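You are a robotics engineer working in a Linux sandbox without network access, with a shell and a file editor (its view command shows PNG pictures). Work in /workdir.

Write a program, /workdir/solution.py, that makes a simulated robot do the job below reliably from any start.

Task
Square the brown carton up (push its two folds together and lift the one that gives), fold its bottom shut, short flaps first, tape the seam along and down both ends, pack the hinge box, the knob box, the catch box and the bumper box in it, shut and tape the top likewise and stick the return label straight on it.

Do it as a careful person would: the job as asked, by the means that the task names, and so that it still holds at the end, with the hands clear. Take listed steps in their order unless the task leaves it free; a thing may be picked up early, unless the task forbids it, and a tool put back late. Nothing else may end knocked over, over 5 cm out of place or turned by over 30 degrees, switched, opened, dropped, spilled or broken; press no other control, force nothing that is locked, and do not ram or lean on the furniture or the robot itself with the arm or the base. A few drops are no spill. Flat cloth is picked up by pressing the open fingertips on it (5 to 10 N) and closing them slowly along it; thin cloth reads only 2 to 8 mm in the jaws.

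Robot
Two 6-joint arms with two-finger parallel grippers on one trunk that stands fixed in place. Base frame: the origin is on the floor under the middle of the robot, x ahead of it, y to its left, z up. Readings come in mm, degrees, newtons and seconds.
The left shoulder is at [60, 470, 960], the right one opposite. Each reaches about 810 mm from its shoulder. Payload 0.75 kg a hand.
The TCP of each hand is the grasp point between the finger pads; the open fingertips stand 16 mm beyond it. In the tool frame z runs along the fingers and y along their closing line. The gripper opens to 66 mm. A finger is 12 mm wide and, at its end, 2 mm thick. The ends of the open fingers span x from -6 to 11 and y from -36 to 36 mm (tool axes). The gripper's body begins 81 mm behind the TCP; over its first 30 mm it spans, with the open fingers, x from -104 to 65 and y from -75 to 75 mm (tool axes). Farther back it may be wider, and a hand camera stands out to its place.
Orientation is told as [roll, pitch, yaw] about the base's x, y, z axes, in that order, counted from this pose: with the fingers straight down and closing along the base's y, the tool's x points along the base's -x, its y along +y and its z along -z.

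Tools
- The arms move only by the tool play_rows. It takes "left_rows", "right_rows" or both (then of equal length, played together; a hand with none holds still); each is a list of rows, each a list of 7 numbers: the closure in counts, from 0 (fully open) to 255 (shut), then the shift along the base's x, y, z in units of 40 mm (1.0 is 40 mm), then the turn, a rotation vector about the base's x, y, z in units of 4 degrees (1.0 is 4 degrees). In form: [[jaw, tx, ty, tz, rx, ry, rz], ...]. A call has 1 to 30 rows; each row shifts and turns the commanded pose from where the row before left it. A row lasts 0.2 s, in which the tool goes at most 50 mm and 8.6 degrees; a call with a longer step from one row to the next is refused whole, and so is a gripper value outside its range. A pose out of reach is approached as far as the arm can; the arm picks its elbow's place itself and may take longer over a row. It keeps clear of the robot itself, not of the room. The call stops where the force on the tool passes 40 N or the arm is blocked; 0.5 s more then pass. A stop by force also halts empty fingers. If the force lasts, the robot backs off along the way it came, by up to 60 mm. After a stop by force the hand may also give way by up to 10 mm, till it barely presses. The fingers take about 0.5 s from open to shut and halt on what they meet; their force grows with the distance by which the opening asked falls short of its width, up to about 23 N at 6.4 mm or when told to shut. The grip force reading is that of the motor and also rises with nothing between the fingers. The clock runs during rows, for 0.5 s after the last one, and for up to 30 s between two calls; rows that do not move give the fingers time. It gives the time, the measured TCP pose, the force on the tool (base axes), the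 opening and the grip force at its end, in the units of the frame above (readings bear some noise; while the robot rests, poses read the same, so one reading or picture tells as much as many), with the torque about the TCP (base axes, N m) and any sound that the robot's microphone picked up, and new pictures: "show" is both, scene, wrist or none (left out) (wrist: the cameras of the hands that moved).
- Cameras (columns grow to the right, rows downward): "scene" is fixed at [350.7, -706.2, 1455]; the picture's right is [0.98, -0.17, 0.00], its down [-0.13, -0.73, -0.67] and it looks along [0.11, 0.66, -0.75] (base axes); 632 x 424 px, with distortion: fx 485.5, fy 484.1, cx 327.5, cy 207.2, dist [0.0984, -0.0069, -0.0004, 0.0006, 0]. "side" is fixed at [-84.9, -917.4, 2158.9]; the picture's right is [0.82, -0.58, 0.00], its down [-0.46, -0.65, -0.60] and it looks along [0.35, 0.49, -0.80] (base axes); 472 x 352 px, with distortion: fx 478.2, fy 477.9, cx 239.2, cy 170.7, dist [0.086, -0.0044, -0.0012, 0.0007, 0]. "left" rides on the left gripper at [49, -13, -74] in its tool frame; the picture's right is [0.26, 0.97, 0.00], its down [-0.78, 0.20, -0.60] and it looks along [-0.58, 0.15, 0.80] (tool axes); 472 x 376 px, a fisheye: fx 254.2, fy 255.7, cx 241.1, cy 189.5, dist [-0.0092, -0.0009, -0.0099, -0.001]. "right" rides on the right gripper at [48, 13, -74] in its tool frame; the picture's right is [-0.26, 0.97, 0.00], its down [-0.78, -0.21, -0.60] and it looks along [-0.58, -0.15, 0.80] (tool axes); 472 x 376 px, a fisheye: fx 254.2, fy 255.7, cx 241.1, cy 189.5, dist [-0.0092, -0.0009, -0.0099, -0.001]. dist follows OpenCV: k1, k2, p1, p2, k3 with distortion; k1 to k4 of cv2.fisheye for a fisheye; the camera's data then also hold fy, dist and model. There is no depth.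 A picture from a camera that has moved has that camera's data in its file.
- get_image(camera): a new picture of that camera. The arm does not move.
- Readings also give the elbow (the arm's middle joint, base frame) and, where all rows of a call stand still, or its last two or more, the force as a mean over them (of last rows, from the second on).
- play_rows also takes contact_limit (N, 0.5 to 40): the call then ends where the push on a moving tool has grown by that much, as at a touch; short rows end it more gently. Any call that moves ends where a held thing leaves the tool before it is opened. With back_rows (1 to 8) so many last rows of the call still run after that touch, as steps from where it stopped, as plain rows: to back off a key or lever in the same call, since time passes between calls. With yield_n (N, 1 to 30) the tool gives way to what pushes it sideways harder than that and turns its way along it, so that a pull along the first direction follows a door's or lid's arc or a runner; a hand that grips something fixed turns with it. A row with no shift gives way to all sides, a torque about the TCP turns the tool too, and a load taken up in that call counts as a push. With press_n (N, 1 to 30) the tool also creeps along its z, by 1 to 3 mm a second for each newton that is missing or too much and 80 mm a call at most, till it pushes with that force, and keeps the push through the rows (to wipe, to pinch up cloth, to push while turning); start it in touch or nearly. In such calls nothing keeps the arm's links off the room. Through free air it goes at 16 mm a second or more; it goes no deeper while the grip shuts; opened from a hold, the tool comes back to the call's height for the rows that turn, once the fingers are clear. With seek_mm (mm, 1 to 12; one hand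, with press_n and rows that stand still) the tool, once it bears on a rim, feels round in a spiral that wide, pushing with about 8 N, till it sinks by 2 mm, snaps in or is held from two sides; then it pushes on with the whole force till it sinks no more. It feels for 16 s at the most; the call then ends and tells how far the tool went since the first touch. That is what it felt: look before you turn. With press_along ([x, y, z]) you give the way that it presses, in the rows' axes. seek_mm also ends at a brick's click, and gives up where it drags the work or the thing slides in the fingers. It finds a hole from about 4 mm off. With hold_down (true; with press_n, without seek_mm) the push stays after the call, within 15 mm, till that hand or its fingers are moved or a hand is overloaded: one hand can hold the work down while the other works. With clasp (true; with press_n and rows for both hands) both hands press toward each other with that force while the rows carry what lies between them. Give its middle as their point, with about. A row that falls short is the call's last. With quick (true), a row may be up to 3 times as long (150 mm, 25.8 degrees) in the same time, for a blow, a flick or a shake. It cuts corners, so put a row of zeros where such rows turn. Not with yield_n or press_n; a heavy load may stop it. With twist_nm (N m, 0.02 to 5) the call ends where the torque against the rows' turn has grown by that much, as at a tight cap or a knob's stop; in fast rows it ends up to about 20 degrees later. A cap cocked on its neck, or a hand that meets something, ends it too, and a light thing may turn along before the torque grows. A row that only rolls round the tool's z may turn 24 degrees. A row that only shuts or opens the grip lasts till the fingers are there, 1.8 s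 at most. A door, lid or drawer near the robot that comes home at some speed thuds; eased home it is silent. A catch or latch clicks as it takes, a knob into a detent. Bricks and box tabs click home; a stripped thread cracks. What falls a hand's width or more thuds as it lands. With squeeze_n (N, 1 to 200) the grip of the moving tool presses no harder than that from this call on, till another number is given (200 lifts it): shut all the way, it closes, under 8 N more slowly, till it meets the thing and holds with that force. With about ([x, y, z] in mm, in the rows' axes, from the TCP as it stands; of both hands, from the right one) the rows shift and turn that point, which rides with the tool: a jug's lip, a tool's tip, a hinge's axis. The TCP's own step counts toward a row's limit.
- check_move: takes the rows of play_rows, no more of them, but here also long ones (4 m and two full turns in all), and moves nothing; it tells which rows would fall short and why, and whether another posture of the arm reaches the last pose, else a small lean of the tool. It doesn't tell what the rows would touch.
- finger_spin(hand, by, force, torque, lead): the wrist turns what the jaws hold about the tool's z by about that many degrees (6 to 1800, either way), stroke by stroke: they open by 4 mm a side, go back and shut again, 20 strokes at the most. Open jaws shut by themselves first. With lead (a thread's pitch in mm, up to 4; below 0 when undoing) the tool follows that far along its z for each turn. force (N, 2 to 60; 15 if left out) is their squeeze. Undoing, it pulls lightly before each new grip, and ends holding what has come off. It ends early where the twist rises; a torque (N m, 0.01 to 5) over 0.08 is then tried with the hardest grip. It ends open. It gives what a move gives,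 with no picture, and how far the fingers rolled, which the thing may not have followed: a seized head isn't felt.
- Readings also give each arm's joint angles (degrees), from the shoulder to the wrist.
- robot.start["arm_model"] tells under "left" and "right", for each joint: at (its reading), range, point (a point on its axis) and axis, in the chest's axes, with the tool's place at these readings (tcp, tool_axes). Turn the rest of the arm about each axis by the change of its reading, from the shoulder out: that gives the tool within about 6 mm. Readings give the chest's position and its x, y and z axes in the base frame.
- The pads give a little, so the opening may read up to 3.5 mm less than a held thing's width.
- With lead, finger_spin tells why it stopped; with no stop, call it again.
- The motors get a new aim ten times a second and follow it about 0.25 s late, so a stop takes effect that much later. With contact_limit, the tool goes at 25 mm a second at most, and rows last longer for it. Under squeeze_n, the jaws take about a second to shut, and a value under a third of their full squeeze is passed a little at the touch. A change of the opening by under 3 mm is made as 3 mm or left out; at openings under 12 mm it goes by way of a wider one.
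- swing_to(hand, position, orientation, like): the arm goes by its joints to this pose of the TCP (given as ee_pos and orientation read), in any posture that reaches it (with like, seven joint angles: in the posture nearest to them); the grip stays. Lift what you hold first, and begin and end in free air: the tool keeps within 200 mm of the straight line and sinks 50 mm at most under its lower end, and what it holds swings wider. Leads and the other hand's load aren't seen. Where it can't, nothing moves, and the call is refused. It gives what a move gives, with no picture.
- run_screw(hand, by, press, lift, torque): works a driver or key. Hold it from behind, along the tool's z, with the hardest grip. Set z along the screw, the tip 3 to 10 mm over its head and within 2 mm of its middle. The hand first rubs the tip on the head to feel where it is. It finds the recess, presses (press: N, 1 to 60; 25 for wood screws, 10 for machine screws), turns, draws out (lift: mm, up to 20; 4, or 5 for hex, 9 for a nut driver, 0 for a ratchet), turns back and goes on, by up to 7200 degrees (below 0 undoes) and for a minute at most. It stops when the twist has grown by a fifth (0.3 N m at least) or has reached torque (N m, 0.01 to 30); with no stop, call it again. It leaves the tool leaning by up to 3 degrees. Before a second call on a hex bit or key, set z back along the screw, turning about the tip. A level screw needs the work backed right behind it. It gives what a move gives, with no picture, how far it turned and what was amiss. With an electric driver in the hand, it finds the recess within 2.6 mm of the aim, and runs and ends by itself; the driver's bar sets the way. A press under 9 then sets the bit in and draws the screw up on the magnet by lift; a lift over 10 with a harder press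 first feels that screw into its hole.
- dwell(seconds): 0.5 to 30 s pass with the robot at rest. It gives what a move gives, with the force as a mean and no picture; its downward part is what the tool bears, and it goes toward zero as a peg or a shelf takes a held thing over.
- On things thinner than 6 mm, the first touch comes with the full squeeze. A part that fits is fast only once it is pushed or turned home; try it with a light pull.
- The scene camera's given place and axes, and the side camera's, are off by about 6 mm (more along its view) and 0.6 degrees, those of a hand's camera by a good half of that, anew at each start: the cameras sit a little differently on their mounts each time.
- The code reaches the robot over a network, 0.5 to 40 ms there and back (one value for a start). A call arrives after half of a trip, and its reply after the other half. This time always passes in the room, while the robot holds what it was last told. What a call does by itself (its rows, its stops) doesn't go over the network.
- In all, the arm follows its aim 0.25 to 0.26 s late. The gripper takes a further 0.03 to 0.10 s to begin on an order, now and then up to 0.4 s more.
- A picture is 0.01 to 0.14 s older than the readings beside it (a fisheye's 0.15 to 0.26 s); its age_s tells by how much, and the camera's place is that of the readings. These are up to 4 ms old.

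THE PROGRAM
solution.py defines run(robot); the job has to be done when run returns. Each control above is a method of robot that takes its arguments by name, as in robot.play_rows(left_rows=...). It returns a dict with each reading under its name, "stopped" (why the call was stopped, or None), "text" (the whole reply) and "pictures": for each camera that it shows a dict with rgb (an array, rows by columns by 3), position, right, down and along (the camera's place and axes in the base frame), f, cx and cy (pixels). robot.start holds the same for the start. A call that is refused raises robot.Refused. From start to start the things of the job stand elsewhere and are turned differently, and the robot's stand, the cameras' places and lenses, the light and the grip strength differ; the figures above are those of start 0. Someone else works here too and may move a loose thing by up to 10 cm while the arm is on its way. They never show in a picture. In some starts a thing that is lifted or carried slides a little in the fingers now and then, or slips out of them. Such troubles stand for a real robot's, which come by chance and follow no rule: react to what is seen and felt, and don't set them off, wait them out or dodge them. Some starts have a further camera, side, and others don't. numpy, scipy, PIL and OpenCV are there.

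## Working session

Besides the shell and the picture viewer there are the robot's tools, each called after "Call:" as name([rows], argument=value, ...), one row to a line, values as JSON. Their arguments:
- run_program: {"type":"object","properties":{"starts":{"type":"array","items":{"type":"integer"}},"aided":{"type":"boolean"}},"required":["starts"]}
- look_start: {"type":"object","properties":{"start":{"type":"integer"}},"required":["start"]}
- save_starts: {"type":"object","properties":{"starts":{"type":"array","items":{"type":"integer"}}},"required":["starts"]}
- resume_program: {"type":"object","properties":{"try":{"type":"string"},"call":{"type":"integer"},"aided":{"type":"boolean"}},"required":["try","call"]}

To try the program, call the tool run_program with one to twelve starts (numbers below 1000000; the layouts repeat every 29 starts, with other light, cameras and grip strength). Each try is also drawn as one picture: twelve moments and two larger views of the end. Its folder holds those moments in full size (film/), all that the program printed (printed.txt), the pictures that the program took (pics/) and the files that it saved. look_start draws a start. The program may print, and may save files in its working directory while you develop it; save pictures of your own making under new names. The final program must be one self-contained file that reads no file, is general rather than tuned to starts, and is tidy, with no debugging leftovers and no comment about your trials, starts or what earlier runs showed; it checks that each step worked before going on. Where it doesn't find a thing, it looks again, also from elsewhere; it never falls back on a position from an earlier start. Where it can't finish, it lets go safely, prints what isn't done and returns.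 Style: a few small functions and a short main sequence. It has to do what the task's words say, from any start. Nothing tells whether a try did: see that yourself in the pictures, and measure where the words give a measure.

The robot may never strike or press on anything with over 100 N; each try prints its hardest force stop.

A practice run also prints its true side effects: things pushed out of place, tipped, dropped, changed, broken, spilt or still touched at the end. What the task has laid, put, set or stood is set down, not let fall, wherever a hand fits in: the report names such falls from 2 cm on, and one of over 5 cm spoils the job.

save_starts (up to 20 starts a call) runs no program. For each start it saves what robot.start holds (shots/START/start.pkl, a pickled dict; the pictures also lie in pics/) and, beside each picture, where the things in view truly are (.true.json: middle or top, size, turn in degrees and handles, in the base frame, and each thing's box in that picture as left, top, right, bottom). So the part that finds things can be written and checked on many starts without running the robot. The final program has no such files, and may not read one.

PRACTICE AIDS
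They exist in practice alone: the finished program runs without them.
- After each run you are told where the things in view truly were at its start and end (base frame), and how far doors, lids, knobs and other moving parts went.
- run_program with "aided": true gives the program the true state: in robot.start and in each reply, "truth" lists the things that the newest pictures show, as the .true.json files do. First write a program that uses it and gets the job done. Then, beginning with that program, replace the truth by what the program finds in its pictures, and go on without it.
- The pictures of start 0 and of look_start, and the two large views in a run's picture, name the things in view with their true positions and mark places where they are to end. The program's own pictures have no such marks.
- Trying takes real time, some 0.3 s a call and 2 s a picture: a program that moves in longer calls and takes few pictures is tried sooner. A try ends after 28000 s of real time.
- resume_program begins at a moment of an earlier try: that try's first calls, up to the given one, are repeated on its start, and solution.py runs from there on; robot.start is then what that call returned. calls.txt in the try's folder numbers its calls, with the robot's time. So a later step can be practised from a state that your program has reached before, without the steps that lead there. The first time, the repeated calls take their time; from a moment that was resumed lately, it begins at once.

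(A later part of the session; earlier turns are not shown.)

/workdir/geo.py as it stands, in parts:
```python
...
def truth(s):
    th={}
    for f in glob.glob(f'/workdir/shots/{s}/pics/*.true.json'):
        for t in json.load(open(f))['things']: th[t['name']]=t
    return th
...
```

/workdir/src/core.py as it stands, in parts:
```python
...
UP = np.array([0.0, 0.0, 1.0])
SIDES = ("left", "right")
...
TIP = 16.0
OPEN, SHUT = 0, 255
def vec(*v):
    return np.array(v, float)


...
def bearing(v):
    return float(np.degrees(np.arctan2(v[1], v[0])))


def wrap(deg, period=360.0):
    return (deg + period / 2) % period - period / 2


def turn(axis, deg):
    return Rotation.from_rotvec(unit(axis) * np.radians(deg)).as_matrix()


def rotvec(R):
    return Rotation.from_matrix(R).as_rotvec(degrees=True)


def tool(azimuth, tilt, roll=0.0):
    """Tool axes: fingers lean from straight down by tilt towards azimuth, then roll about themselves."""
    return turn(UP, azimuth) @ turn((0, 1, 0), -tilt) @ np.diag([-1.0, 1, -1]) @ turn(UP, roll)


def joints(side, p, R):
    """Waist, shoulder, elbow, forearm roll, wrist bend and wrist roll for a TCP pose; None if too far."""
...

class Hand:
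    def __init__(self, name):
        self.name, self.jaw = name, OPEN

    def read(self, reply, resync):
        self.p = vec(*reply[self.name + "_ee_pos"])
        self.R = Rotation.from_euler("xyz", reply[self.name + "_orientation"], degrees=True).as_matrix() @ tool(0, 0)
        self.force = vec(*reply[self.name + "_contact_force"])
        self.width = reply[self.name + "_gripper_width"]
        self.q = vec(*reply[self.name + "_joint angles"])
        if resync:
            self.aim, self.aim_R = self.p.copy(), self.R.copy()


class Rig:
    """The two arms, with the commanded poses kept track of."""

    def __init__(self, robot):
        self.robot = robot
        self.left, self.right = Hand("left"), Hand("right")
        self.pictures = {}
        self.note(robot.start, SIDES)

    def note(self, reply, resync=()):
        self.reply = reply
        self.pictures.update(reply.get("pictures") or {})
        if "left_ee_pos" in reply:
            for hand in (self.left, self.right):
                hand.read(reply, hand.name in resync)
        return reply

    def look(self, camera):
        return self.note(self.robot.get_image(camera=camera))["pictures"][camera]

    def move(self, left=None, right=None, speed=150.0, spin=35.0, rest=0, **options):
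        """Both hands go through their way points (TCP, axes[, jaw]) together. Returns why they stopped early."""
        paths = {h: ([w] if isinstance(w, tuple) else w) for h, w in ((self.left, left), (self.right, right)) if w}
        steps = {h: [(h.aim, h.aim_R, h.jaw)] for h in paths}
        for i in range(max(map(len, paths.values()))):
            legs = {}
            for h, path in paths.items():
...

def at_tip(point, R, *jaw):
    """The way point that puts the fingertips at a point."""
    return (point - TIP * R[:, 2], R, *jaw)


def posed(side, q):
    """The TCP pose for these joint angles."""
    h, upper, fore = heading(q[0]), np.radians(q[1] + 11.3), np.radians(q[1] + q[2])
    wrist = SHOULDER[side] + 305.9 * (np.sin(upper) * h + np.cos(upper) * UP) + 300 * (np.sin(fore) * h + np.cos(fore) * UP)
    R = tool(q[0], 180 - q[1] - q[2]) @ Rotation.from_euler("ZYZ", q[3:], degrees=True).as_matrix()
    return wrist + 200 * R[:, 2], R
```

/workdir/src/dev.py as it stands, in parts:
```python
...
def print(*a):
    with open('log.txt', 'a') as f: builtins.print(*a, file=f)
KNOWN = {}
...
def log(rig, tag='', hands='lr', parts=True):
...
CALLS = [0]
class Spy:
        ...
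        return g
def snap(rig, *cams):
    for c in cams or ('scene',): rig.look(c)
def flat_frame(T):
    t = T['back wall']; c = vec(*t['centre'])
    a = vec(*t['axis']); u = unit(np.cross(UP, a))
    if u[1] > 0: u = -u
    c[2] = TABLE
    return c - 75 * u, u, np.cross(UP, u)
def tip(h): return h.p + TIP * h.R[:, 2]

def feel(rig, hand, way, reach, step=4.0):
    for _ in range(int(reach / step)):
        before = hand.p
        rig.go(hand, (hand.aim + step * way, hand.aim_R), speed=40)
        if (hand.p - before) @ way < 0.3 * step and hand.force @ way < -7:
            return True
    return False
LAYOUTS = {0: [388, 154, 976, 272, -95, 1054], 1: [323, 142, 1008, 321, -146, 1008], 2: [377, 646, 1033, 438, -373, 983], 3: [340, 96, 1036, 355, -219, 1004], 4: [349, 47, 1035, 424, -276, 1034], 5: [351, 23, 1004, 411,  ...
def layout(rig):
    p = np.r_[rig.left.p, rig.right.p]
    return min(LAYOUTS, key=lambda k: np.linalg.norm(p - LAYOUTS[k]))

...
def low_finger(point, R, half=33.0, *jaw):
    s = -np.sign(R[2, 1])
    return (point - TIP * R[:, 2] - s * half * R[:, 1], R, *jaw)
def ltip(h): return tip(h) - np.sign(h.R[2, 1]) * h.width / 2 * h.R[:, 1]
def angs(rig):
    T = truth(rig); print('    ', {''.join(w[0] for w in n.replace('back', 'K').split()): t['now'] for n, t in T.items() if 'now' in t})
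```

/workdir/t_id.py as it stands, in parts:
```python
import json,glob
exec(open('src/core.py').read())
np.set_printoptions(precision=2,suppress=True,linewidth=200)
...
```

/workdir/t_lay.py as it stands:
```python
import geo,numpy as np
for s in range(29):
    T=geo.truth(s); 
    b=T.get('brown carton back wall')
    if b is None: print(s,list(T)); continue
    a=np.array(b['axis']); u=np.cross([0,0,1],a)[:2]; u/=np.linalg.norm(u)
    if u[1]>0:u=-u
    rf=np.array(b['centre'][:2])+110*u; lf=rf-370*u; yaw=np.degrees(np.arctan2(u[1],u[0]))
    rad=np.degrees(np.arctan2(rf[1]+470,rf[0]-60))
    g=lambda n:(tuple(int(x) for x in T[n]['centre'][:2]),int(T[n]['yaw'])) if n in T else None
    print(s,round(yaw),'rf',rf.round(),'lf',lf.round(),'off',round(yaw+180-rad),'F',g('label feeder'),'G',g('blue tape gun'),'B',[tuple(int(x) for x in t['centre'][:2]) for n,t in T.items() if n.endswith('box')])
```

View /workdir/start0/pics/000_scene.png

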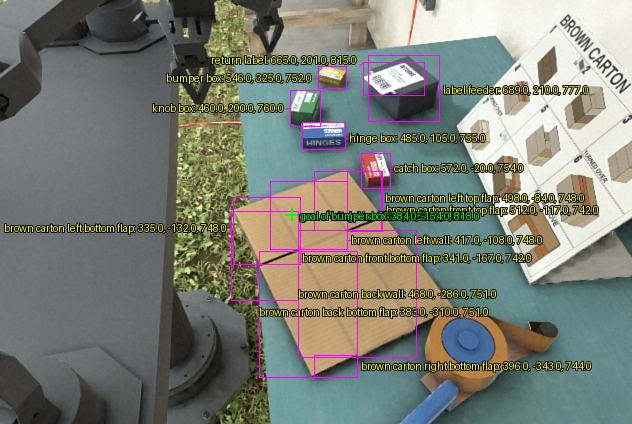

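```bash
cd /workdir && python3 -c "
import geo,json
for n,t in geo.truth(0).items(): print(json.dumps(t))
" && python3 t_lay.py
```

```text
{"name": "brown carton", "centre": [426.0, -142.0, 742.0], "size": [220.0, 101.0, 4.0], "yaw": -74.0, "tilt": 0, "foot_top_z": [740.0, 743.0], "box": [42, -1, 105, 96]}
{"name": "hinge box", "centre": [485.0, 105.0, 755.0], "size": [92.0, 50.0, 30.0], "yaw": 172.0, "tilt": 0, "foot_top_z": [740.0, 770.0], "box": [147, 83, 199, 169]}
{"name": "brown carton inside", "top": [384.0, -154.0, 818.0], "size": [208.0, 138.0], "yaw": -74.0}
{"name": "knob box", "centre": [460.0, 200.0, 760.0], "size": [78.0, 52.0, 40.0], "yaw": -112.0, "tilt": 0, "foot_top_z": [740.0, 780.0], "box": [208, 87, 289, 162]}
{"name": "catch box", "centre": [572.0, -20.0, 754.0], "size": [70.0, 44.0, 28.0], "yaw": 88.0, "tilt": 0, "foot_top_z": [740.0, 768.0]}
{"name": "bumper box", "centre": [546.0, 325.0, 752.0], "size": [60.0, 40.0, 24.0], "yaw": -33.0, "tilt": 0, "foot_top_z": [740.0, 764.0], "box": [287, 166, 317, 211]}
{"name": "return label", "centre": [665.0, 201.0, 815.0], "size": [76.0, 114.0, 0.0], "yaw": -70.0, "tilt": 0, "foot_top_z": [814.0, 816.0], "box": [185, 235, 246, 283]}
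{"name": "brown carton left bottom flap", "centre": [335.0, -132.0, 748.0], "handles": [[313.0, -163.0, 749.0]], "moves": "turns", "axis": [0.28, -0.96, 0.03], "pivot": [372.0, -121.0, 748.0], "now": 0.0, "shut_open": [90.0, 0.0], "box": [-16, -49, 99, 66]}
{"name": "brown carton front bottom flap", "centre": [341.0, -167.0, 742.0], "handles": [[303.0, -141.0, 742.0]], "moves": "turns", "axis": [-0.28, 0.96, 0.0], "pivot": [378.0, -156.0, 742.0], "now": 0.0, "shut_open": [90.0, 0.0], "box": [-15, -50, 100, 63]}
{"name": "brown carton left wall", "centre": [417.0, -108.0, 748.0], "moves": "turns", "axis": [-0.96, -0.28, 0.0], "pivot": [438.0, -180.0, 749.0], "now": 2.0, "shut_open": [90.0, 0.0], "box": [-22, 3, 102, 123]}
{"name": "brown carton left top flap", "centre": [498.0, -84.0, 748.0], "handles": [[527.0, -76.0, 748.0]], "moves": "turns", "axis": [-0.28, 0.96, -0.03], "pivot": [462.0, -95.0, 748.0], "now": 0.0, "shut_open": [90.0, 0.0], "box": [3, 80, 98, 149]}
{"name": "label feeder", "centre": [689.0, 210.0, 777.0], "size": [120.0, 118.0, 75.0], "yaw": -70.0, "tilt": 0, "foot_top_z": [740.0, 815.0], "box": [177, 213, 260, 291]}
{"name": "brown carton front top flap", "centre": [512.0, -117.0, 742.0], "handles": [[540.0, -109.0, 742.0]], "moves": "turns", "axis": [0.28, -0.96, 0.0], "pivot": [475.0, -128.0, 742.0], "now": 0.0, "shut_open": [90.0, 0.0], "box": [4, 83, 98, 149]}
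{"name": "brown carton back bottom flap", "centre": [383.0, -310.0, 751.0], "handles": [[364.0, -353.0, 751.0]], "moves": "turns", "axis": [0.28, -0.96, 0.0], "pivot": [420.0, -300.0, 751.0], "now": 0.0, "shut_open": [90.0, 0.0], "box": [-16, 34, 3, 64]}
{"name": "brown carton back wall", "centre": [468.0, -286.0, 751.0], "moves": "turns", "axis": [-0.96, -0.28, 0.0], "pivot": [499.0, -391.0, 749.0], "now": 178.0, "shut_open": [90.0, 0.0], "box": [-33, 32, 32, 136]}
{"name": "brown carton right bottom flap", "centre": [396.0, -343.0, 744.0], "handles": [[361.0, -328.0, 744.0]], "moves": "turns", "axis": [-0.28, 0.96, -0.03], "pivot": [433.0, -332.0, 744.0], "now": -0.0, "shut_open": [90.0, 0.0]}
0 -74 rf [ 499. -392.] lf [395. -36.] off 96 F ((689, 210), -70) G None B [(485, 105), (460, 200), (572, -20), (546, 325)]
1 -90 rf [ 450. -395.] lf [450. -25.] off 79 F None G None B [(319, 89), (313, 219), (469, 25), (478, 203)]
2 -95 rf [ 379. -480.] lf [ 412. -111.] off 87 F None G ((533, -604), 3) B [(336, 65), (540, 119), (494, -44), (374, -51)]
3 -90 rf [ 450. -395.] lf [450. -25.] off 79 F ((596, 155), -90) G None B [(304, 26), (441, 60), (573, 20), (307, 229)]
4 -81 rf [ 464. -458.] lf [405. -92.] off 97 F None G None B [(344, 6), (459, 131), (465, -20), (576, -27)]
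5 -83 rf [ 465. -544.] lf [ 421. -177.] off 107 F ((561, 50), -90) G None B [(326, -13), (405, 160), (443, -32), (586, -101)]
6 -80 rf [ 541. -333.] lf [474.  31.] off 85 F ((663, 268), -75) G None B [(391, 192), (530, 343), (477, 127), (597, 144)]
7 -93 rf [ 386. -443.] lf [404. -73.] off 82 F None G None B [(379, 216), (398, 9), (492, 56), (324, 121)]
8 -65 rf [ 483. -387.] lf [328. -51.] off 104 F None G None B [(313, 222), (487, 284), (561, -43), (510, 140)]
9 -114 rf [ 340. -508.] lf [ 492. -171.] off 74 F None G None B [(611, -68), (355, -51), (462, 58), (452, -29)]
10 -77 rf [ 530. -498.] lf [ 445. -138.] off 107 F None G ((495, -673), 20) B [(306, 23), (341, 195), (407, 23), (451, -78)]
11 -96 rf [ 482. -435.] lf [523. -68.] off 79 F ((605, 151), -68) G None B [(353, 87), (451, 185), (472, 20), (323, -9)]
12 -108 rf [ 404. -400.] lf [515. -47.] off 61 F ((654, 134), -104) G None B [(479, 29), (361, 195), (299, -64), (453, 179)]
13 -89 rf [ 523. -480.] lf [ 516. -110.] off 92 F None G None B [(498, 28), (372, 156), (396, 14), (597, 49)]
14 -95 rf [ 437. -267.] lf [467. 102.] off 57 F ((636, 181), -94) G None B [(306, 136), (482, 251), (328, 253), (385, 160)]
15 -80 rf [ 473. -288.] lf [410.  76.] off 76 F ((556, 320), -93) G None B [(375, 179), (308, 296), (534, 162), (419, 286)]
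16 -68 rf [ 462. -555.] lf [ 321. -213.] off 124 F None G None B [(572, -130), (420, -51), (406, 128), (292, -99)]
17 -67 rf [ 486. -354.] lf [338. -15.] off 98 F None G None B [(353, 106), (459, 246), (485, 104), (609, 89)]
18 -70 rf [ 509. -363.] lf [380. -16.] off 97 F None G None B [(345, 168), (524, 306), (461, 153), (405, 70)]
19 -54 rf [ 608. -380.] lf [390. -81.] off 117 F None G None B [(547, 23), (399, 52), (496, 230), (526, 116)]
20 -90 rf [ 500. -395.] lf [500. -25.] off 80 F ((646, 155), -90) G None B [(400, 75), (371, 194), (525, 44), (507, 203)]
21 -78 rf [ 470. -406.] lf [393. -44.] off 93 F None G None B [(333, 44), (344, 241), (474, 77), (453, 182)]
22 -74 rf [ 392. -291.] lf [288.  65.] off 78 F ((549, 257), -84) G None B [(409, 166), (333, 383), (531, 121), (350, 277)]
23 -88 rf [ 499. -370.] lf [488.  -0.] off 79 F ((596, 144), -81) G None B [(374, 48), (365, 218), (482, 92), (462, 191)]
24 -62 rf [ 584. -341.] lf [410. -15.] off 104 F ((599, 147), -63) G None B [(338, 108), (375, 237), (458, 134), (476, 239)]
25 -103 rf [ 473. -426.] lf [558. -66.] off 71 F ((614, 51), -119) G None B [(416, 255), (375, 108), (350, -179), (386, 3)]
26 -70 rf [ 471. -474.] lf [ 346. -127.] off 111 F None G None B [(307, 232), (307, 79), (443, 84), (405, -35)]
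27 -80 rf [ 500. -307.] lf [437.  57.] off 79 F ((694, 186), -90) G None B [(383, 134), (572, 221), (533, 123), (485, 248)]
28 -86 rf [ 484. -498.] lf [ 458. -129.] off 98 F None G ((565, -587), 21) B [(407, -44), (358, 110), (516, -46), (503, 102)]
```

```bash
cd /workdir && python3 t_id.py; cat exp/id.py; cat exp/e2.py | head -80; head -c 900 runs/014_start6/id.jsonl
```

```text
runs/014_start14 left 32
  j 0 b,bg,d,dg [-0.01  0.09] res 0.1 raw 0.13 G 0.0 0.0
  j 1 b,bg,d,dg [0.45 0.08 0.39 0.06] res 0.278 raw 0.93 G 8.54 1.05
  j 2 b,bg,d,dg [ 0.91 -0.09  1.   -0.17] res 0.483 raw 0.6 G 3.74 0.15
  j 3 b,bg,d,dg [-0.02  0.69  0.32 -0.75] res 0.174 raw 0.32 G 0.01 0.14
  j 4 b,bg,d,dg [-0.24  1.39  0.25 -0.15] res 0.251 raw 0.39 G 0.14 0.1
  j 5 b,bg,d,dg [0.05 2.34 0.25 2.31] res 0.21 raw 0.35 G -0.0 0.02
runs/014_start14 right 32
  j 0 b,bg,d,dg [-0.03  0.08] res 0.125 raw 0.15 G 0.0 0.0
  j 1 b,bg,d,dg [0.21 0.11 0.46 0.03] res 0.19 raw 0.72 G 6.56 1.41
  j 2 b,bg,d,dg [ 0.28  0.03  0.83 -0.09] res 0.234 raw 0.57 G 3.42 0.31
  j 3 b,bg,d,dg [0.09 0.45 0.17 0.06] res 0.238 raw 0.31 G 0.05 0.15
  j 4 b,bg,d,dg [ 0.06  0.42  0.36 -0.54] res 0.183 raw 0.35 G 0.11 0.14
  j 5 b,bg,d,dg [-0.12  3.64  0.22  1.65] res 0.283 raw 0.39 G -0.01 0.02
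runs/014_start27 left 32
  j 0 b,bg,d,dg [0.03 0.1 ] res 0.1 raw 0.14 G 0.0 0.0
  j 1 b,bg,d,dg [0.61 0.05 0.22 0.08] res 0.186 raw 0.93 G 8.95 0.94
  j 2 b,bg,d,dg [-0.32  0.31  0.69 -0.04] res 0.384 raw 0.67 G 3.84 0.17
  j 3 b,bg,d,dg [0.05 0.31 0.14 0.29] res 0.234 raw 0.3 G 0.05 0.15
  j 4 b,bg,d,dg [-0.24  0.49  0.18  0.11] res 0.306 raw 0.37 G 0.21 0.08
  j 5 b,bg,d,dg [ 0.02  0.21  0.25 -2.69] res 0.277 raw 0.33 G 0.01 0.03
runs/014_start27 right 32
  j 0 b,bg,d,dg [0.01 0.17] res 0.104 raw 0.2 G 0.0 0.0
  j 1 b,bg,d,dg [-0.09  0.17  0.21  0.09] res 0.113 raw 0.8 G 6.37 1.23
  j 2 b,bg,d,dg [ 1.17 -0.23  0.72 -0.08] res 0.179 raw 0.48 G 3.44 0.25
  j 3 b,bg,d,dg [-0.06  1.17  0.2   0.16] res 0.205 raw 0.33 G -0.04 0.1
  j 4 b,bg,d,dg [ 0.01 -0.05  0.21  0.46] res 0.197 raw 0.34 G 0.11 0.14
  j 5 b,bg,d,dg [ 0.    2.3   0.22 -2.38] res 0.225 raw 0.29 G 0.0 0.02
runs/014_start6 left 32
  j 0 b,bg,d,dg [-0.02  0.07] res 0.083 raw 0.11 G 0.0 0.0
  j 1 b,bg,d,dg [-0.46  0.19  0.6   0.03] res 0.226 raw 0.9 G 9.27 0.57
  j 2 b,bg,d,dg [ 1.11 -0.14 -0.26  0.18] res 0.363 raw 0.55 G 3.8 0.12
  j 3 b,bg,d,dg [ 0.    0.77  0.25 -0.1 ] res 0.247 raw 0.37 G -0.04 0.17
  j 4 b,bg,d,dg [-0.08  0.36  0.31  0.24] res 0.271 raw 0.46 G 0.2 0.11
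  j 5 b,bg,d,dg [-0.05  5.13  0.2   1.24] res 0.25 raw 0.37 G 0.0 0.03
runs/014_start6 right 32
  j 0 b,bg,d,dg [0.11 0.13] res 0.133 raw 0.19 G 0.0 0.0
  j 1 b,bg,d,dg [0.19 0.13 0.13 0.1 ] res 0.134 raw 0.83 G 6.72 1.66
  j 2 b,bg,d,dg [ 0.06  0.04  0.52 -0.04] res 0.228 raw 0.44 G 3.43 0.38
  j 3 b,bg,d,dg [-0.06  2.07  0.25 -1.5 ] res 0.21 raw 0.32 G -0.02 0.08
  j 4 b,bg,d,dg [ 0.2   0.25  0.32 -0.52] res 0.212 raw 0.33 G 0.13 0.12
  j 5 b,bg,d,dg [0.08 0.68 0.18 0.16] res 0.323 raw 0.37 G 0.0 0.02
def fk(side,q):
    h=heading(q[0]); up=np.radians(q[1]+11.3); fo=np.radians(q[1]+q[2])
    w=SHOULDER[side]+305.9*(np.sin(up)*h+np.cos(up)*UP)+300*(np.sin(fo)*h+np.cos(fo)*UP)
    R=tool(q[0],180-q[1]-q[2])@Rotation.from_euler('ZYZ',q[3:],degrees=True).as_matrix()
    return w+200*R[:,2],R
def run(robot):
    import json
    rig=Rig(Spy(robot)); c,u,v=flat_frame(truth(rig)); rng=np.random.default_rng(layout(rig))
    def rec(h,tag):
        with open('id.jsonl','a') as f: f.write(json.dumps(dict(side=h.name,tag=tag,call=CALLS[0],p=h.p.tolist(),R=h.R.tolist(),aim=h.aim.tolist(),aim_R=h.aim_R.tolist(),F=h.force.tolist(),T=rig.reply[h.name+'_ft_torque'],q=h.q.tolist()))+'\n')
    def swing(h,p,R):
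        o=Rotation.from_matrix(R@tool(0,0).T).as_euler('xyz',degrees=True)
        rig.note(robot_.swing_to(hand=h.name,position=list(map(float,p)),orientation=list(map(float,o)))); h.aim,h.aim_R=p,R
    robot_=rig.robot
    home={'left':(vec(330,420,1020),tool(0,10)),'right':(vec(330,-520,1020),tool(0,10))}
    for h in (rig.left,rig.right): swing(h,*home[h.name]); rec(h,'swing')
    for h in (rig.left,rig.right):
        n=0
        while n<16:
            p=c+vec(rng.uniform(-140,40),rng.uniform(-200,200),rng.uniform(70,300))
            az=bearing(p-SHOULDER[h.name])+rng.uniform(-60,60); R=tool(az,rng.uniform(0,60),rng.choice([0,0,90,-90])+rng.uniform(-20,20))
            q=joints(h.name,p,R)
            if q is None or not(q[1]<62 and 25<q[2]<150 and 22<q[4]<112 and abs(q[3])<110 and abs(q[5])<140): continue
            cam=p+R@vec(49,0,-74); d=R@vec(-0.58,0,0.8)
            if d[2]>-0.3 or np.linalg.norm((cam+d*(TABLE-cam[2])/d[2]-c)[:2])>170 or (p-200*R[:,2])[0]<170 or p[0]>520: continue
            q0=joints(h.name,h.aim,h.aim_R)
            s=rng.choice([-1,1],6)*vec(3,3,3,5,5,5)
            path=[fk(h.name,q0+(q-s-q0)*k/8) for k in range(1,9)]
            if min(x[0][2] for x in path)<800 or max(x[0][0] for x in path)>570: continue
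            n+=1
            if rig.go(h,path,speed=220,spin=40): continue
            rec(h,'far')
            rig.go(h,fk(h.name,q),speed=60); rec(h,'near'); rig.look(h.name)
            rig.go(h,fk(h.name,q-s),speed=60); rec(h,'back')
            if n%4==0:
                rig.note(robot_.dwell(seconds=3)); rec(h,'dwell')
        swing(h,*home[h.name]); rec(h,'swing')
def A(rig):
    L,R=rig.left,rig.right
    c,u,v=flat_frame(truth(rig)); au=bearing(u); lf=c-187*u; rf=c+187*u
    RL=tool(au+20,2); RR=tool(au+180-20,20)
    rig.move(left=at_tip(lf-10*u+80*UP,RL,SHUT),right=at_tip(rf+14*u+80*UP,RR,SHUT))
    rig.move(left=at_tip(lf-10*u+10*UP,RL),right=at_tip(rf+14*u+4*UP,RR))
    feel(rig,L,-UP,24,3); feel(rig,R,-UP,24,3); log(rig,'felt')
    rig.shift(L,-6*UP)
    z=hover(rig,R); log(rig,'hover')
    for k in range(5):
        rig.shift(R,-10*u+(z+2-R.p[2])*UP,speed=40); log(rig,f'in{k}')
    snap(rig,'right','left')
    rig.shift(R,18*UP,speed=30); log(rig,'up')
    rad=unit((R.p-SHOULDER['right'])*[1,1,0])
    for k in range(8):
        if rig.move(right=(R.aim-4*u+2*rad*0,R.aim_R),left=(L.aim+2*u,L.aim_R),speed=20,rest=3): break
        log(rig,f'p{k}')
        if truth(rig).get('left wall',{}).get('now',0)>5: break
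    snap(rig,'right','left','scene'); log(rig)
def B(rig):
    L,R=rig.left,rig.right
    c,u,v=flat_frame(truth(rig)); au=bearing(u); lf=c-185*u
    P=lambda s,w,z: lf+s*u+w*v+z*UP
    RL=tool(au+30,25); RR=tool(au+180-15,48,90)
    if not feasible('right',low_finger(P(385,-105,0),RR)[0],RR): RR=tool(au+180-15,48,-90); print('other roll')
    print(joints('right',low_finger(P(385,-105,0),RR)[0],RR))
    rig.move(left=at_tip(P(130,0,80),RL,SHUT),right=low_finger(P(385,-105,80),RR))
    rig.move(left=at_tip(P(130,0,15),RL),right=low_finger(P(385,-105,8),RR))
    feel(rig,L,-UP,24,3); feel(rig,R,-UP,30,3); log(rig,'felt'); print(ltip(R))
    z=hover(rig,R); log(rig,'hover'); snap(rig,'right')
    for k in range(4):
        rig.shift(R,-8*u+(z+1-R.p[2])*UP,speed=40); log(rig,f'in{k}'); print(ltip(R))
    snap(rig,'right')
    for a in (15,30,50,70,85):
        rig.move(right=low_finger(P(352,-50-55*np.cos(np.radians(a)),12+55*np.sin(np.radians(a))),RR),speed=50); log(rig,f'a{a}')
    snap(rig,'right','scene'); log(rig)
    rig.shift(R,50*u-30*v,rest=3); angs(rig)
    rig.move(left=at_tip(P(130,0,60),RL)); angs(rig)
    RL=tool(au+55,35)
    rig.move(left=[at_tip(P(120,-150,70),RL),at_tip(P(175,-130,30),RL),at_tip(P(185,-100,10),RL)],right=[low_finger(P(400,-20,60),RR),low_finger(P(388,-20,8),RR)])
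    feel(rig,L,-UP,24,3); feel(rig,R,-UP,30,3); log(rig,'felt'); snap(rig,'left')
    z=hover(rig,R)
    for k in range(3):
        rig.shift(R,-10*u+(z+1-R.p[2])*UP,speed=40)
    log(rig,'under')
    for a in (8,15,25,35):
        rig.move(right=low_finger(P(208+150*np.cos(np.radians(a)),-20,4+150*np.sin(np.radians(a))),RR),speed=50); log(rig,f'w{a}')
    snap(rig,'left','right','scene'); log(rig)
    rig.shift(R,50*u,rest=3); angs(rig)
    rig.shift(L,-60*v+40*UP,rest=10); angs(rig); snap(rig); angs(rig)
def C(rig):
    L,R=rig.left,rig.right
    c,u,v=flat_frame(truth(rig))
    rig.move(right=(vec(430,-380,930),tool(0,0))); snap(rig,'right')
    g=truth(rig)['blue tape gun']; a=g['yaw']; ex=heading(a); ey=heading(a+90)
    h=vec(*g['centre'])-72*ex-17*ey
    RR=tool(a,10)
    rig.move(right=(h+100*UP,RR),left=(vec(380,150,950),tool(-60,60)))
    rig.move(right=(h-8*UP,RR),speed=80)
    rig.grip(R,SHUT)
    rig.move(right=[(h+200*UP+40*ex,RR),(h+300*UP+20*ex,RR)],speed=120)
    p=c+10*u; av=bearing(v)
    RR=tool(av,0); RL=tool(av-75,55)
    rig.move(right=(vec(p[0],p[1],1040),RR),left=at_tip(c-120*u-30*v+30*UP,RL,0),rest=3)
    rig.move(right=(R.aim,RR),squeeze_n=7,rest=15); rig.move(right=(R.aim,RR),squeeze_n=200,rest=5); snap(rig,'left'); gunpose(rig)
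    t=0
    for k in range(2):
        t+=truth(rig)['blue tape gun']['tilt']-90; RR=tool(av,t); rig.move(right=(R.aim,RR),rest=2); gunpose(rig)
    feel(rig,L,-UP,40,4)
    rig.move(right=(vec(p[0],p[1],1000),RR),speed=80); gunpose(rig)
    feel(rig,R,-UP,50,4); snap(rig,'left'); log(rig,'felt'); gunpose(rig)
    for k in range(3):
        rig.shift(R,35*u,speed=40); snap(rig,'left'); log(rig,'drag','r'); gunpose(rig)
    rig.shift(R,25*UP,speed=40); snap(rig,'left'); log(rig,'lift','r'); gunpose(rig)
    rig.shift(R,25*UP,speed=40); snap(rig,'left'); log(rig,'lift','r'); gunpose(rig)
    rig.shift(R,40*UP-30*u,speed=40); snap(rig,'left','scene'); log(rig,'lift','r'); gunpose(rig)
def D(rig):
    L,R=rig.left,rig.right
    T=truth(rig); t=T['return label']; c=vec(*t['centre']); az=t['yaw']+90; d=heading(az)
    RL=tool(az,62,90); e=c-57*d
{"side": "left", "tag": "swing", "call": 1, "p": [329.2, 419.0, 1015.4], "R": [[-0.9887563810470058, -0.0002609882766166519, 0.1495351156884149], [0.0, 0.9999984769132877, 0.0017453283658983088], [-0.14953534344370953, 0.0017257045588042962, -0.9887548750853001]], "aim": [330.0, 420.0, 1020.0], "aim_R": [[-0.9848077530122081, 0.0, 0.17364817766693033], [0.0, 1.0, 0.0], [-0.17364817766693033, 0.0, -0.9848077530122081]], "F": [3.9, -1.3, 3.4], "T": [-0.02, 0.17, 0.03], "q": [12.1, -20.8, 0.0, 120.1, -2.0, 72.3, 12.5]}
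{"side": "right", "tag": "swing", "call": 2, "p": [329.6, -520.2, 1015.3], "R": [[-0.9882148350564143, 0.004968948997059572, 0.15299264466074455], [0.005174328062436462, 0.9999861672390162, 0.0009442773559017782], [-0.15298583628403808, 0.0017247830261244428, -0.9882268762890365]], "aim": [330.0, -520.0, 1020.0], "aim_R": [[-0.9848077530122081, 0.0, 0.17364817766693033], [0.0
```

```bash
cd /workdir && cat > t_id2.py <<'E'
import json,glob
exec(open('t_id.py').read().split("if __name__")[0])
for run in sorted(glob.glob('runs/014*')):
    for side in SIDES:
        D=[json.loads(l) for l in open(run+'/id.jsonl')]; D=[d for d in D if d['side']==side]
        A=np.array([joints(side,vec(*d['p']),np.array(d['R'])) for d in D]); B=np.array([d['q'] for d in D])[:,[0,1,3,4,5,6]]
        E=wrap(A-B); print(run,side,'mean',E.mean(0),'std',E.std(0))
D=[json.loads(l) for l in open('runs/014_start14/id.jsonl')]
prev={}
for d in D:
    s=d['side']; q=joints(s,vec(*d['p']),np.array(d['R'])); qc=joints(s,vec(*d['aim']),np.array(d['aim_R']))
    if s=='left' and s in prev: print(d['tag'][:4].ljust(4),q.round(0),np.sign(qc-prev[s]).astype(int),q-qc)
    prev[s]=qc
E
python3 t_id2.py
```

```text
runs/014_start14 left mean [-101.56   -0.11    0.1    -1.77   -0.01   20.58] std [21.28  0.05  0.07 28.89  0.07 94.72]
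runs/014_start14 right mean [ 0.   -0.11  0.09  0.01 -0.    0.04] std [0.04 0.05 0.06 0.07 0.07 0.08]
runs/014_start27 left mean [-99.01  -0.12   0.12  -5.78  -0.01  16.94] std [ 20.24   0.04   0.08  33.69   0.07 114.08]
runs/014_start27 right mean [-0.01 -0.1   0.08  0.01 -0.01  0.03] std [0.04 0.04 0.06 0.09 0.07 0.09]
runs/014_start6 left mean [-107.46   -0.13    0.14    3.29   -0.04   -7.22] std [22.47  0.04  0.07 42.66  0.06 81.96]
runs/014_start6 right mean [-0.   -0.1   0.08 -0.    0.01  0.04] std [0.04 0.04 0.05 0.08 0.06 0.09]
far  [-56.  38.  76. -10.  70.  34.] [-1  1 -1 -1 -1  1] [-0.24  0.4   1.43  0.08 -0.5  -0.21]
near [-53.  37.  72.  -5.  65.  29.] [ 1 -1 -1  1 -1 -1] [-0.02  1.85  1.17 -0.09 -0.07  0.31]
back [-56.  38.  75. -10.  70.  34.] [-1  1  1 -1  1  1] [-0.02 -0.05  0.39  0.28 -0.33 -0.53]
far  [-50.  13. 106. -23.  38. -52.] [ 1 -1  1 -1 -1 -1] [-0.16  1.87 -0.16  0.39  0.28  0.05]
near [-47.  14. 104. -28.  33. -56.] [ 1  1 -1 -1 -1 -1] [-0.05  0.3   0.99 -0.02  0.28  0.77]
back [-50.  13. 106. -23.  37. -52.] [-1 -1  1  1  1  1] [-0.07  1.82 -0.07  0.05 -0.29 -0.38]
far  [-56.  48.  47.   1.  76. -90.] [-1  1 -1  1  1 -1] [ 0.31 -0.12  2.15 -0.43 -1.08  0.4 ]
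near [-54.  51.  47.  -3.  73. -86.] [ 1  1  1 -1 -1  1] [-0.07  0.47 -0.16  0.25  0.33 -0.27]
back [-56.  51.  44.   1.  78. -90.] [-1 -1 -1  1  1 -1] [ 0.24  2.91 -0.54 -0.23  0.59  0.31]
far  [-55.  28. 100.   0.  31.  -4.] [ 1 -1  1 -1 -1  1] [-0.05  1.98  0.06  0.11  0.13 -0.22]
near [-52.  29.  97.   4.  26.  -8.] [ 1  1 -1  1 -1 -1] [ 0.07  0.35  0.79 -0.81  0.58  0.73]
back [-55.  28. 100.   0.  31.  -3.] [-1 -1  1 -1  1  1] [ 0.12  2.1  -0.12  0.09 -0.22  0.15]
dwel [-55.  28. 100.   0.  31.  -3.] [0 0 0 0 0 0] [ 0.15  2.01 -0.05 -0.14 -0.1   0.37]
far  [-40.  40.  69. -16.  48.  35.] [ 1  1 -1 -1  1  1] [ 0.05  0.42  0.58  0.44  0.26 -0.32]
near [-43.  39.  71. -11.  53.  40.] [-1 -1  1  1  1  1] [ 0.15  2.47 -0.31 -0.1   0.22 -0.31]
back [-40.  41.  69. -16.  48.  35.] [ 1  1 -1 -1 -1 -1] [-0.1   0.59  0.5   0.06  0.37 -0.  ]
far  [-48.  53.  50.  -7.  74. 133.] [-1  1 -1  1  1  1] [ 0.11  0.62  0.32 -0.11  0.4  -0.21]
near [-46.  51.  53. -11.  69. 138.] [ 1 -1  1 -1 -1  1] [-0.21  2.14  0.2   0.55  0.35 -0.36]
back [-48.  52.  51.  -7.  73. 133.] [-1  1 -1  1  1 -1] [ 0.11  0.09  1.36 -0.29 -0.62  0.43]
far  [ -71.   43.   57.   26.   59. -112.] [-1 -1  1  1 -1 -1] [-0.06  2.38  0.31 -0.08  0.28 -0.03]
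near [ -68.   43.   55.   21.   54. -117.] [ 1  1 -1 -1 -1 -1] [-0.08  0.29  1.25  0.19  0.1  -0.11]
back [ -71.   42.   57.   26.   59. -112.] [-1 -1  1  1  1  1] [ 0.06  2.18  0.38 -0.19 -0.51 -0.44]
far  [-44.  33.  59.  -2.  90.  -5.] [ 1 -1  1 -1  1  1] [ 0.16  2.18  0.34  0.13 -0.21 -0.23]
near [-47.  34.  56.   3.  85.  -9.] [-1  1 -1  1 -1 -1] [ 0.1   0.5   0.65 -0.23  0.5   0.29]
back [-45.  33.  59.  -2.  89.  -5.] [ 1 -1  1 -1  1  1] [-0.28  1.81  0.36  0.28 -0.46 -0.37]
dwel [-45.  33.  59.  -2.  89.  -5.] [0 0 0 0 0 0] [-0.23  1.73  0.46  0.17 -0.39 -0.32]
far  [-52.  15.  84.  12.  66.  53.] [-1 -1  1  1 -1  1] [ 0.08  1.8   0.01 -0.32  0.28 -0.2 ]
near [-54.  16.  87.  17.  61.  58.] [-1  1  1  1 -1  1] [ 0.18  0.02  0.23 -0.39  0.34 -0.08]
back [-52.  15.  84.  13.  66.  54.] [ 1 -1 -1 -1  1 -1] [-0.09  1.71  0.87  0.39 -0.06  0.37]
far  [-52.  43.  48.   7.  77.  67.] [-1  1 -1 -1  1  1] [ 0.04  0.47  1.03  0.16 -0.31 -0.26]
near [-49.  46.  50.   2.  73.  72.] [ 1  1  1 -1 -1  1] [-0.18  0.36 -0.02  0.35  0.19 -0.47]
back [-51.  45.  48.   7.  77.  68.] [-1 -1 -1  1  1 -1] [ 0.25  2.01  1.3  -0.53 -0.28  0.52]
far  [-35.  37.  72. -37.  63.  71.] [ 1 -1  1 -1 -1  1] [ 0.1   2.17 -0.23  0.65  0.24 -0.23]
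near [-38.  38.  75. -33.  58.  66.] [-1  1  1  1 -1 -1] [-0.19  0.45  0.03  0.24 -0.05 -0.03]
back [-35.  37.  73. -38.  63.  71.] [ 1 -1 -1 -1  1  1] [-0.12  2.01  0.93  0.38 -0.25  0.06]
far  [-58.  44.  64.  -2.  64. -38.] [-1  1 -1  1  1 -1] [ 0.03  0.68  0.33 -0.2   0.17  0.23]
near [-55.  47.  62.   3.  68. -43.] [ 1  1 -1  1  1 -1] [-0.05  0.32  1.22 -0.39 -0.6   0.34]
back [-58.  46.  64.  -1.  64. -39.] [-1 -1  1 -1 -1  1] [-0.02  2.11  0.35  0.38  0.   -0.3 ]
dwel [-58.  46.  64.  -2.  64. -39.] [0 0 0 0 0 0] [-0.02  2.05  0.36  0.09  0.01  0.12]
far  [-58.  13.  98.  23.  45.  33.] [ 1 -1  1  1 -1  1] [-0.1   1.87 -0.47 -0.65  0.6   0.31]
near [-61.  15.  96.  28.  50.  38.] [-1  1 -1  1  1  1] [ 0.04  0.45  0.52 -0.51 -0.01 -0.12]
back [-58.  13.  98.  23.  45.  33.] [ 1 -1  1 -1 -1 -1] [-0.13  1.91 -0.38  0.03  0.5   0.37]
far  [-51.  43.  62.   7.  63. -24.] [ 1  1 -1 -1  1 -1] [ 0.07  0.18  1.36 -0.03 -0.38  0.46]
near [-54.  47.  59.   2.  68. -29.] [-1  1 -1 -1  1 -1] [ 0.09  0.36  0.99  0.19 -0.33  0.5 ]
back [-51.  46.  61.   7.  63. -25.] [ 1 -1  1  1 -1  1] [ 0.    2.5  -0.11 -0.5   0.13 -0.03]
far  [-59.  45.  43.   5.  99. -63.] [-1  1 -1 -1  1 -1] [ 0.16  1.85  0.93  0.12 -0.32  0.59]
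near [-62.  47.  41.   0.  94. -59.] [-1  1 -1 -1 -1  1] [ 0.1   0.19  1.37  0.22 -0.01 -0.2 ]
back [-59.  45.  44.   5.  98. -63.] [ 1 -1  1  1  1 -1] [-0.26  1.38  1.37 -0.16 -0.71  0.14]
far  [-52.  37.  53.  -1.  98.  37.] [ 1 -1  1 -1 -1  1] [-0.07  2.21  0.1   0.16 -0.39 -0.38]
near [-49.  33.  51.  -6.  94.  42.] [ 1 -1 -1 -1 -1  1] [-0.05  1.71  1.57  0.17 -0.02 -0.16]
back [-52.  34.  54.  -1.  98.  38.] [-1  1  1  1  1 -1] [ 0.08 -0.34  1.26 -0.1  -0.88  0.25]
dwel [-52.  34.  54.  -1.  98.  38.] [0 0 0 0 0 0] [ 0.07 -0.32  1.43 -0.06 -0.85  0.23]
swin [-12. -21. 120.   2.  72. -12.] [ 1 -1  1  1 -1 -1] [-0.09  1.04 -0.25 -0.11  0.41  0.31]
```

```bash
cd /workdir && python3 - <<'E'
s=open('src/core.py').read()
a=s.index('class Hand:'); b=s.index('def at_tip')
new='''class Hand:
    def __init__(self, name):
        self.name, self.jaw, self.drift = name, OPEN, np.zeros(3)

    def read(self, reply, resync):
        self.p = vec(*reply[self.name + "_ee_pos"])
        self.R = Rotation.from_euler("xyz", reply[self.name + "_orientation"], degrees=True).as_matrix() @ tool(0, 0)
        self.force = vec(*reply[self.name + "_contact_force"])
        self.width = reply[self.name + "_gripper_width"]
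        if resync:
            self.aim, self.aim_R, self.command = self.p, self.R, (self.p, self.R, self.jaw)

    def lead(self, p, R, jaw):
        """Makes the pose the hand's aim, and gives the command that allows for the joints' sag and friction."""
        before, q = joints(self.name, self.aim, self.aim_R), joints(self.name, p, R)
        self.aim, self.aim_R, self.jaw = p, R, jaw
        if before is None or q is None:
            return p, R, jaw
        self.drift = np.clip(self.drift + (q - before)[:3] / 0.15, -1, 1)
        load = 6.6 * np.sin(np.radians(q[1] + 11.3)) + 4.0 * np.sin(np.radians(q[1] + q[2]))
        q[:3] += vec(0.1, 0.28 + 0.06 * load, 0.42) * self.drift - vec(0, 0.25 + 0.11 * load, 0.45)
        return (*posed(self.name, q), jaw)


def between(a, b, share):
    return a[0] + share * (b[0] - a[0]), Rotation.from_rotvec(share * rotvec(b[1] @ a[1].T), degrees=True).as_matrix() @ a[1], b[2]


def split(poses, goals, length, angle):
    """Steps, the same number for every hand, from the poses to the goals."""
    n = max(max(np.linalg.norm(goals[h][0] - poses[h][0]) / length, np.linalg.norm(rotvec(goals[h][1] @ poses[h][1].T)) / angle)
            for h in goals)
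    n = max(1, int(np.ceil(n)))
    return [{h: between(poses[h], goals[h], k / n) for h in goals} for k in range(1, n + 1)]


class Rig:
    """The two arms, with the commanded poses kept track of."""

    def __init__(self, robot):
        self.robot = robot
        self.left, self.right = Hand("left"), Hand("right")
        self.pictures = {}
        self.note(robot.start, SIDES)

    def note(self, reply, resync=()):
        self.reply = reply
        self.pictures.update(reply.get("pictures") or {})
        if "left_ee_pos" in reply:
            for hand in (self.left, self.right):
                hand.read(reply, hand.name in resync)
        return reply

    def look(self, camera):
        return self.note(self.robot.get_image(camera=camera))["pictures"][camera]

    def move(self, left=None, right=None, speed=150.0, spin=35.0, rest=0, **options):
        """Both hands go through their way points (TCP, axes[, jaw]) together. Returns why they stopped early."""
        paths = {h: ([w] if isinstance(w, tuple) else w) for h, w in ((self.left, left), (self.right, right)) if w}
        steps = [{h: h.command for h in paths}]
        for i in range(max(map(len, paths.values()))):
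            goals = {h: (*path[min(i, len(path) - 1)], h.jaw)[:3] for h, path in paths.items()}
            for step in split({h: (h.aim, h.aim_R) for h in paths}, goals, 0.2 * speed, 0.2 * spin):
                steps += split(steps[-1], {h: h.lead(*step[h]) for h in paths}, 49.0, 8.4)
        steps += steps[-1:] * rest
        for first in range(0, len(steps) - 1, 30):
            part, rows = steps[first:first + 31], {}
            for h in paths:
                rows[h.name + "_rows"] = [[int(b[h][2]), *map(float, (b[h][0] - a[h][0]) / 40),
                                           *map(float, rotvec(b[h][1] @ a[h][1].T) / 4)] for a, b in zip(part, part[1:])]
                h.command = part[-1][h]
            reply = self.robot.play_rows(**rows, **options)
            stop = reply["stopped"] or ("out of reach" if "out of reach" in reply["text"] else None)
            self.note(reply, SIDES if stop else ())
            if stop:
                return stop
        return None

    def go(self, hand, path, **options):
        return self.move(**{hand.name: path}, **options)

    def settle(self, hand, p, R, within=2.0, tries=3):
        """Shifts the aim until the hand is read at the pose."""
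        for _ in range(tries):
            miss, twist = p - hand.p, rotvec(R @ hand.R.T)
            if np.linalg.norm(miss) < within and np.linalg.norm(twist) < within / 2:
                break
            self.go(hand, (hand.aim + np.clip(miss, -15, 15),
                           Rotation.from_rotvec(np.clip(twist, -5, 5), degrees=True).as_matrix() @ hand.aim_R))

    def shift(self, hand, by, **options):
        return self.go(hand, (hand.aim + by, hand.aim_R), **options)

    def grip(self, hand, jaw, **options):
        return self.go(hand, (hand.aim, hand.aim_R, jaw), rest=2, **options)

    def swing(self, hand, p, R):
        angles = Rotation.from_matrix(R @ tool(0, 0).T).as_euler("xyz", degrees=True)
        self.note(self.robot.swing_to(hand=hand.name, position=p.tolist(), orientation=angles.tolist()))
        hand.aim, hand.aim_R, hand.command = p, R, (p, R, hand.jaw)


'''
open('src/core.py','w').write(s[:a]+new+s[b:])
d=open('src/dev.py').read()
d=d.replace("""def snap(rig""","""RESUME = None
def begin(robot):
    import json
    rig = Rig(Spy(robot)); note = rig.note
    def noted(reply, resync=()):
        r = note(reply, resync)
        with open('states.jsonl', 'a') as f:
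            f.write(json.dumps({'call': CALLS[0], 'known': KNOWN, 'memo': MEMO, **{h.name: [np.asarray(x).tolist() for x in (h.aim, h.aim_R, h.command[0], h.command[1], h.jaw, h.drift)] for h in (rig.left, rig.right)}}, default=lambda a: a.tolist()) + '\\n')
        return r
    rig.note = noted
    if RESUME:
        CALLS[0] = RESUME['call']; KNOWN.update(RESUME['known']); MEMO.update({k: np.array(v) if isinstance(v, list) else v for k, v in RESUME['memo'].items()})
        for h in (rig.left, rig.right):
            a, b, c, d, h.jaw, e = RESUME[h.name]; h.aim, h.aim_R, h.drift = np.array(a), np.array(b), np.array(e); h.command = (np.array(c), np.array(d), h.jaw)
    return rig
MEMO = {}
def snap(rig""")
a=d.index('def feel'); b=d.index('LAYOUTS =')
d=d[:a]+'''def feel(rig, hand, way, reach, step=4.0):
    for _ in range(int(reach / step)):
        before = hand.p
        rig.go(hand, (hand.aim + step * way, hand.aim_R), speed=40)
        if (hand.p - before) @ way < 0.3 * step and (hand.aim - hand.p) @ way > 2.5:
            return True
    return False
'''+d[b:]
open('src/dev.py','w').write(d)
E
cat > mk.sh <<'E'
#!/bin/bash
# mk.sh exp/X.py [try call]
cd /workdir; cat src/core.py src/dev.py src/lib.py "$1" > solution.py
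if [ -n "$2" ]; then python3 - "$2" "$3" >> solution.py <<'P'
import sys,json,glob
f=glob.glob(f'runs/{sys.argv[1]}*/**/states.jsonl',recursive=True)[0]
S=[s for s in map(json.loads,open(f)) if s['call']==int(sys.argv[2])]
print('RESUME =',repr(S[-1]))
P
fi
python3 -m py_compile solution.py
E
cat > src/lib.py <<'E'
def pick(side,point,az,tilt):
    c=[(abs(q[5]),r) for r in (90,-90) for q in [joints(side,low_finger(point,tool(az,tilt,r))[0],tool(az,tilt,r))] if q is not None]
    return tool(az,tilt,min(c)[1])
def rise(rig,h,z):
    rig.shift(h,(z-h.aim[2])*UP,speed=40)
    for k in range(4):
        if abs(h.p[2]-z)<1: break
        rig.shift(h,np.clip(z-h.p[2],-4,4)*UP,speed=40)
E
cat > exp/e4.py <<'E'
def B(rig,beta,roll,height,lean):
    L,R=rig.left,rig.right
    c,u,v=flat_frame(truth(rig)); au=bearing(u); lf=c-185*u
    P=lambda s,w,z: lf+s*u+w*v+z*UP
    S=lambda p: ((p-lf)@np.array([u,v,UP]).T).round(1).tolist()
    OL=lambda b: turn(v,-lean)@tool(au+90,b,roll)
    RL=OL(beta); RR=pick('right',P(385,-95,0),au+180-20,40)
    print(joints('left',at_tip(P(125,-140,0),RL)[0],RL))
    rig.move(left=at_tip(P(125,-142,80),RL,SHUT),right=low_finger(P(386,-95,80),RR)); log(rig,'above')
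    rig.move(left=at_tip(P(125,-142,12),RL),right=low_finger(P(386,-95,12),RR)); log(rig,'low')
    feel(rig,L,-UP,30,4); feel(rig,R,-UP,30,4); log(rig,'felt'); print(S(tip(L)),S(ltip(R)))
    z=R.p[2]; rise(rig,R,z+1.5)
    z0=L.p[2]; rise(rig,L,z0+height)
    for k in range(3):
        rig.shift(L,(-116-(tip(L)-lf)@v)/(3-k)*v+0.7*(z0+height-L.p[2])*UP,speed=40); print('in',S(tip(L)),round(L.p[2]-z0,1))
    rig.shift(L,(L.p[2]-L.aim[2]-height-4)*UP,speed=30); print('pressed',S(tip(L)),round(L.p[2]-z0,1)); log(rig,'','l'); snap(rig,'left')
    c,u,v=flat_frame(truth(rig)); lf=c-185*u
    for k in range(3):
        rig.shift(R,(360-(ltip(R)-lf)@u)/(3-k)*u+0.7*(z+1.5-R.p[2])*UP,speed=40); print('R in',S(ltip(R)),round(R.p[2]-z,1))
    log(rig,'under')
    MEMO.update(lf=lf,u=u,v=v,RR=RR)
    arc=lambda a,r=142: low_finger(P(218+r*np.cos(np.radians(a)),np.interp(a,(25,60),(-95,-35)),2+r*np.sin(np.radians(a))),RR)
    for a in (8,16,25):
        rig.move(right=arc(a),speed=50); log(rig,f'w{a}')
    snap(rig,'left'); log(rig)
    if truth(rig).get('left wall',{}).get('now',0)<8: return
    pt=L.aim+TIP*L.aim_R[:,2]; rig.move(left=at_tip(pt,OL(48 if roll==0 else 38)),spin=15); log(rig,'leaned')
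    last=25
    for top in (45,70,95,120):
        rig.move(right=[arc(a) for a in range(last,top+1,5)],speed=80); log(rig,f'w{top}')
        if top==95: snap(rig,'scene')
        last=max(top-50,5)
        rig.move(right=[arc(a) for a in range(top,last-1,-5)],speed=80,rest=3); log(rig,f'back')
    snap(rig,'scene','left'); angs(rig)
    rig.note(rig.robot.dwell(seconds=10)); angs(rig)
def run(robot):
    rig=begin(robot)
    B(rig,*{27:(30,0,2,28),15:(33,90,5,10),14:(30,0,2,10)}[layout(rig)])
E
./mk.sh exp/e4.py
```

```text
(no output)
```

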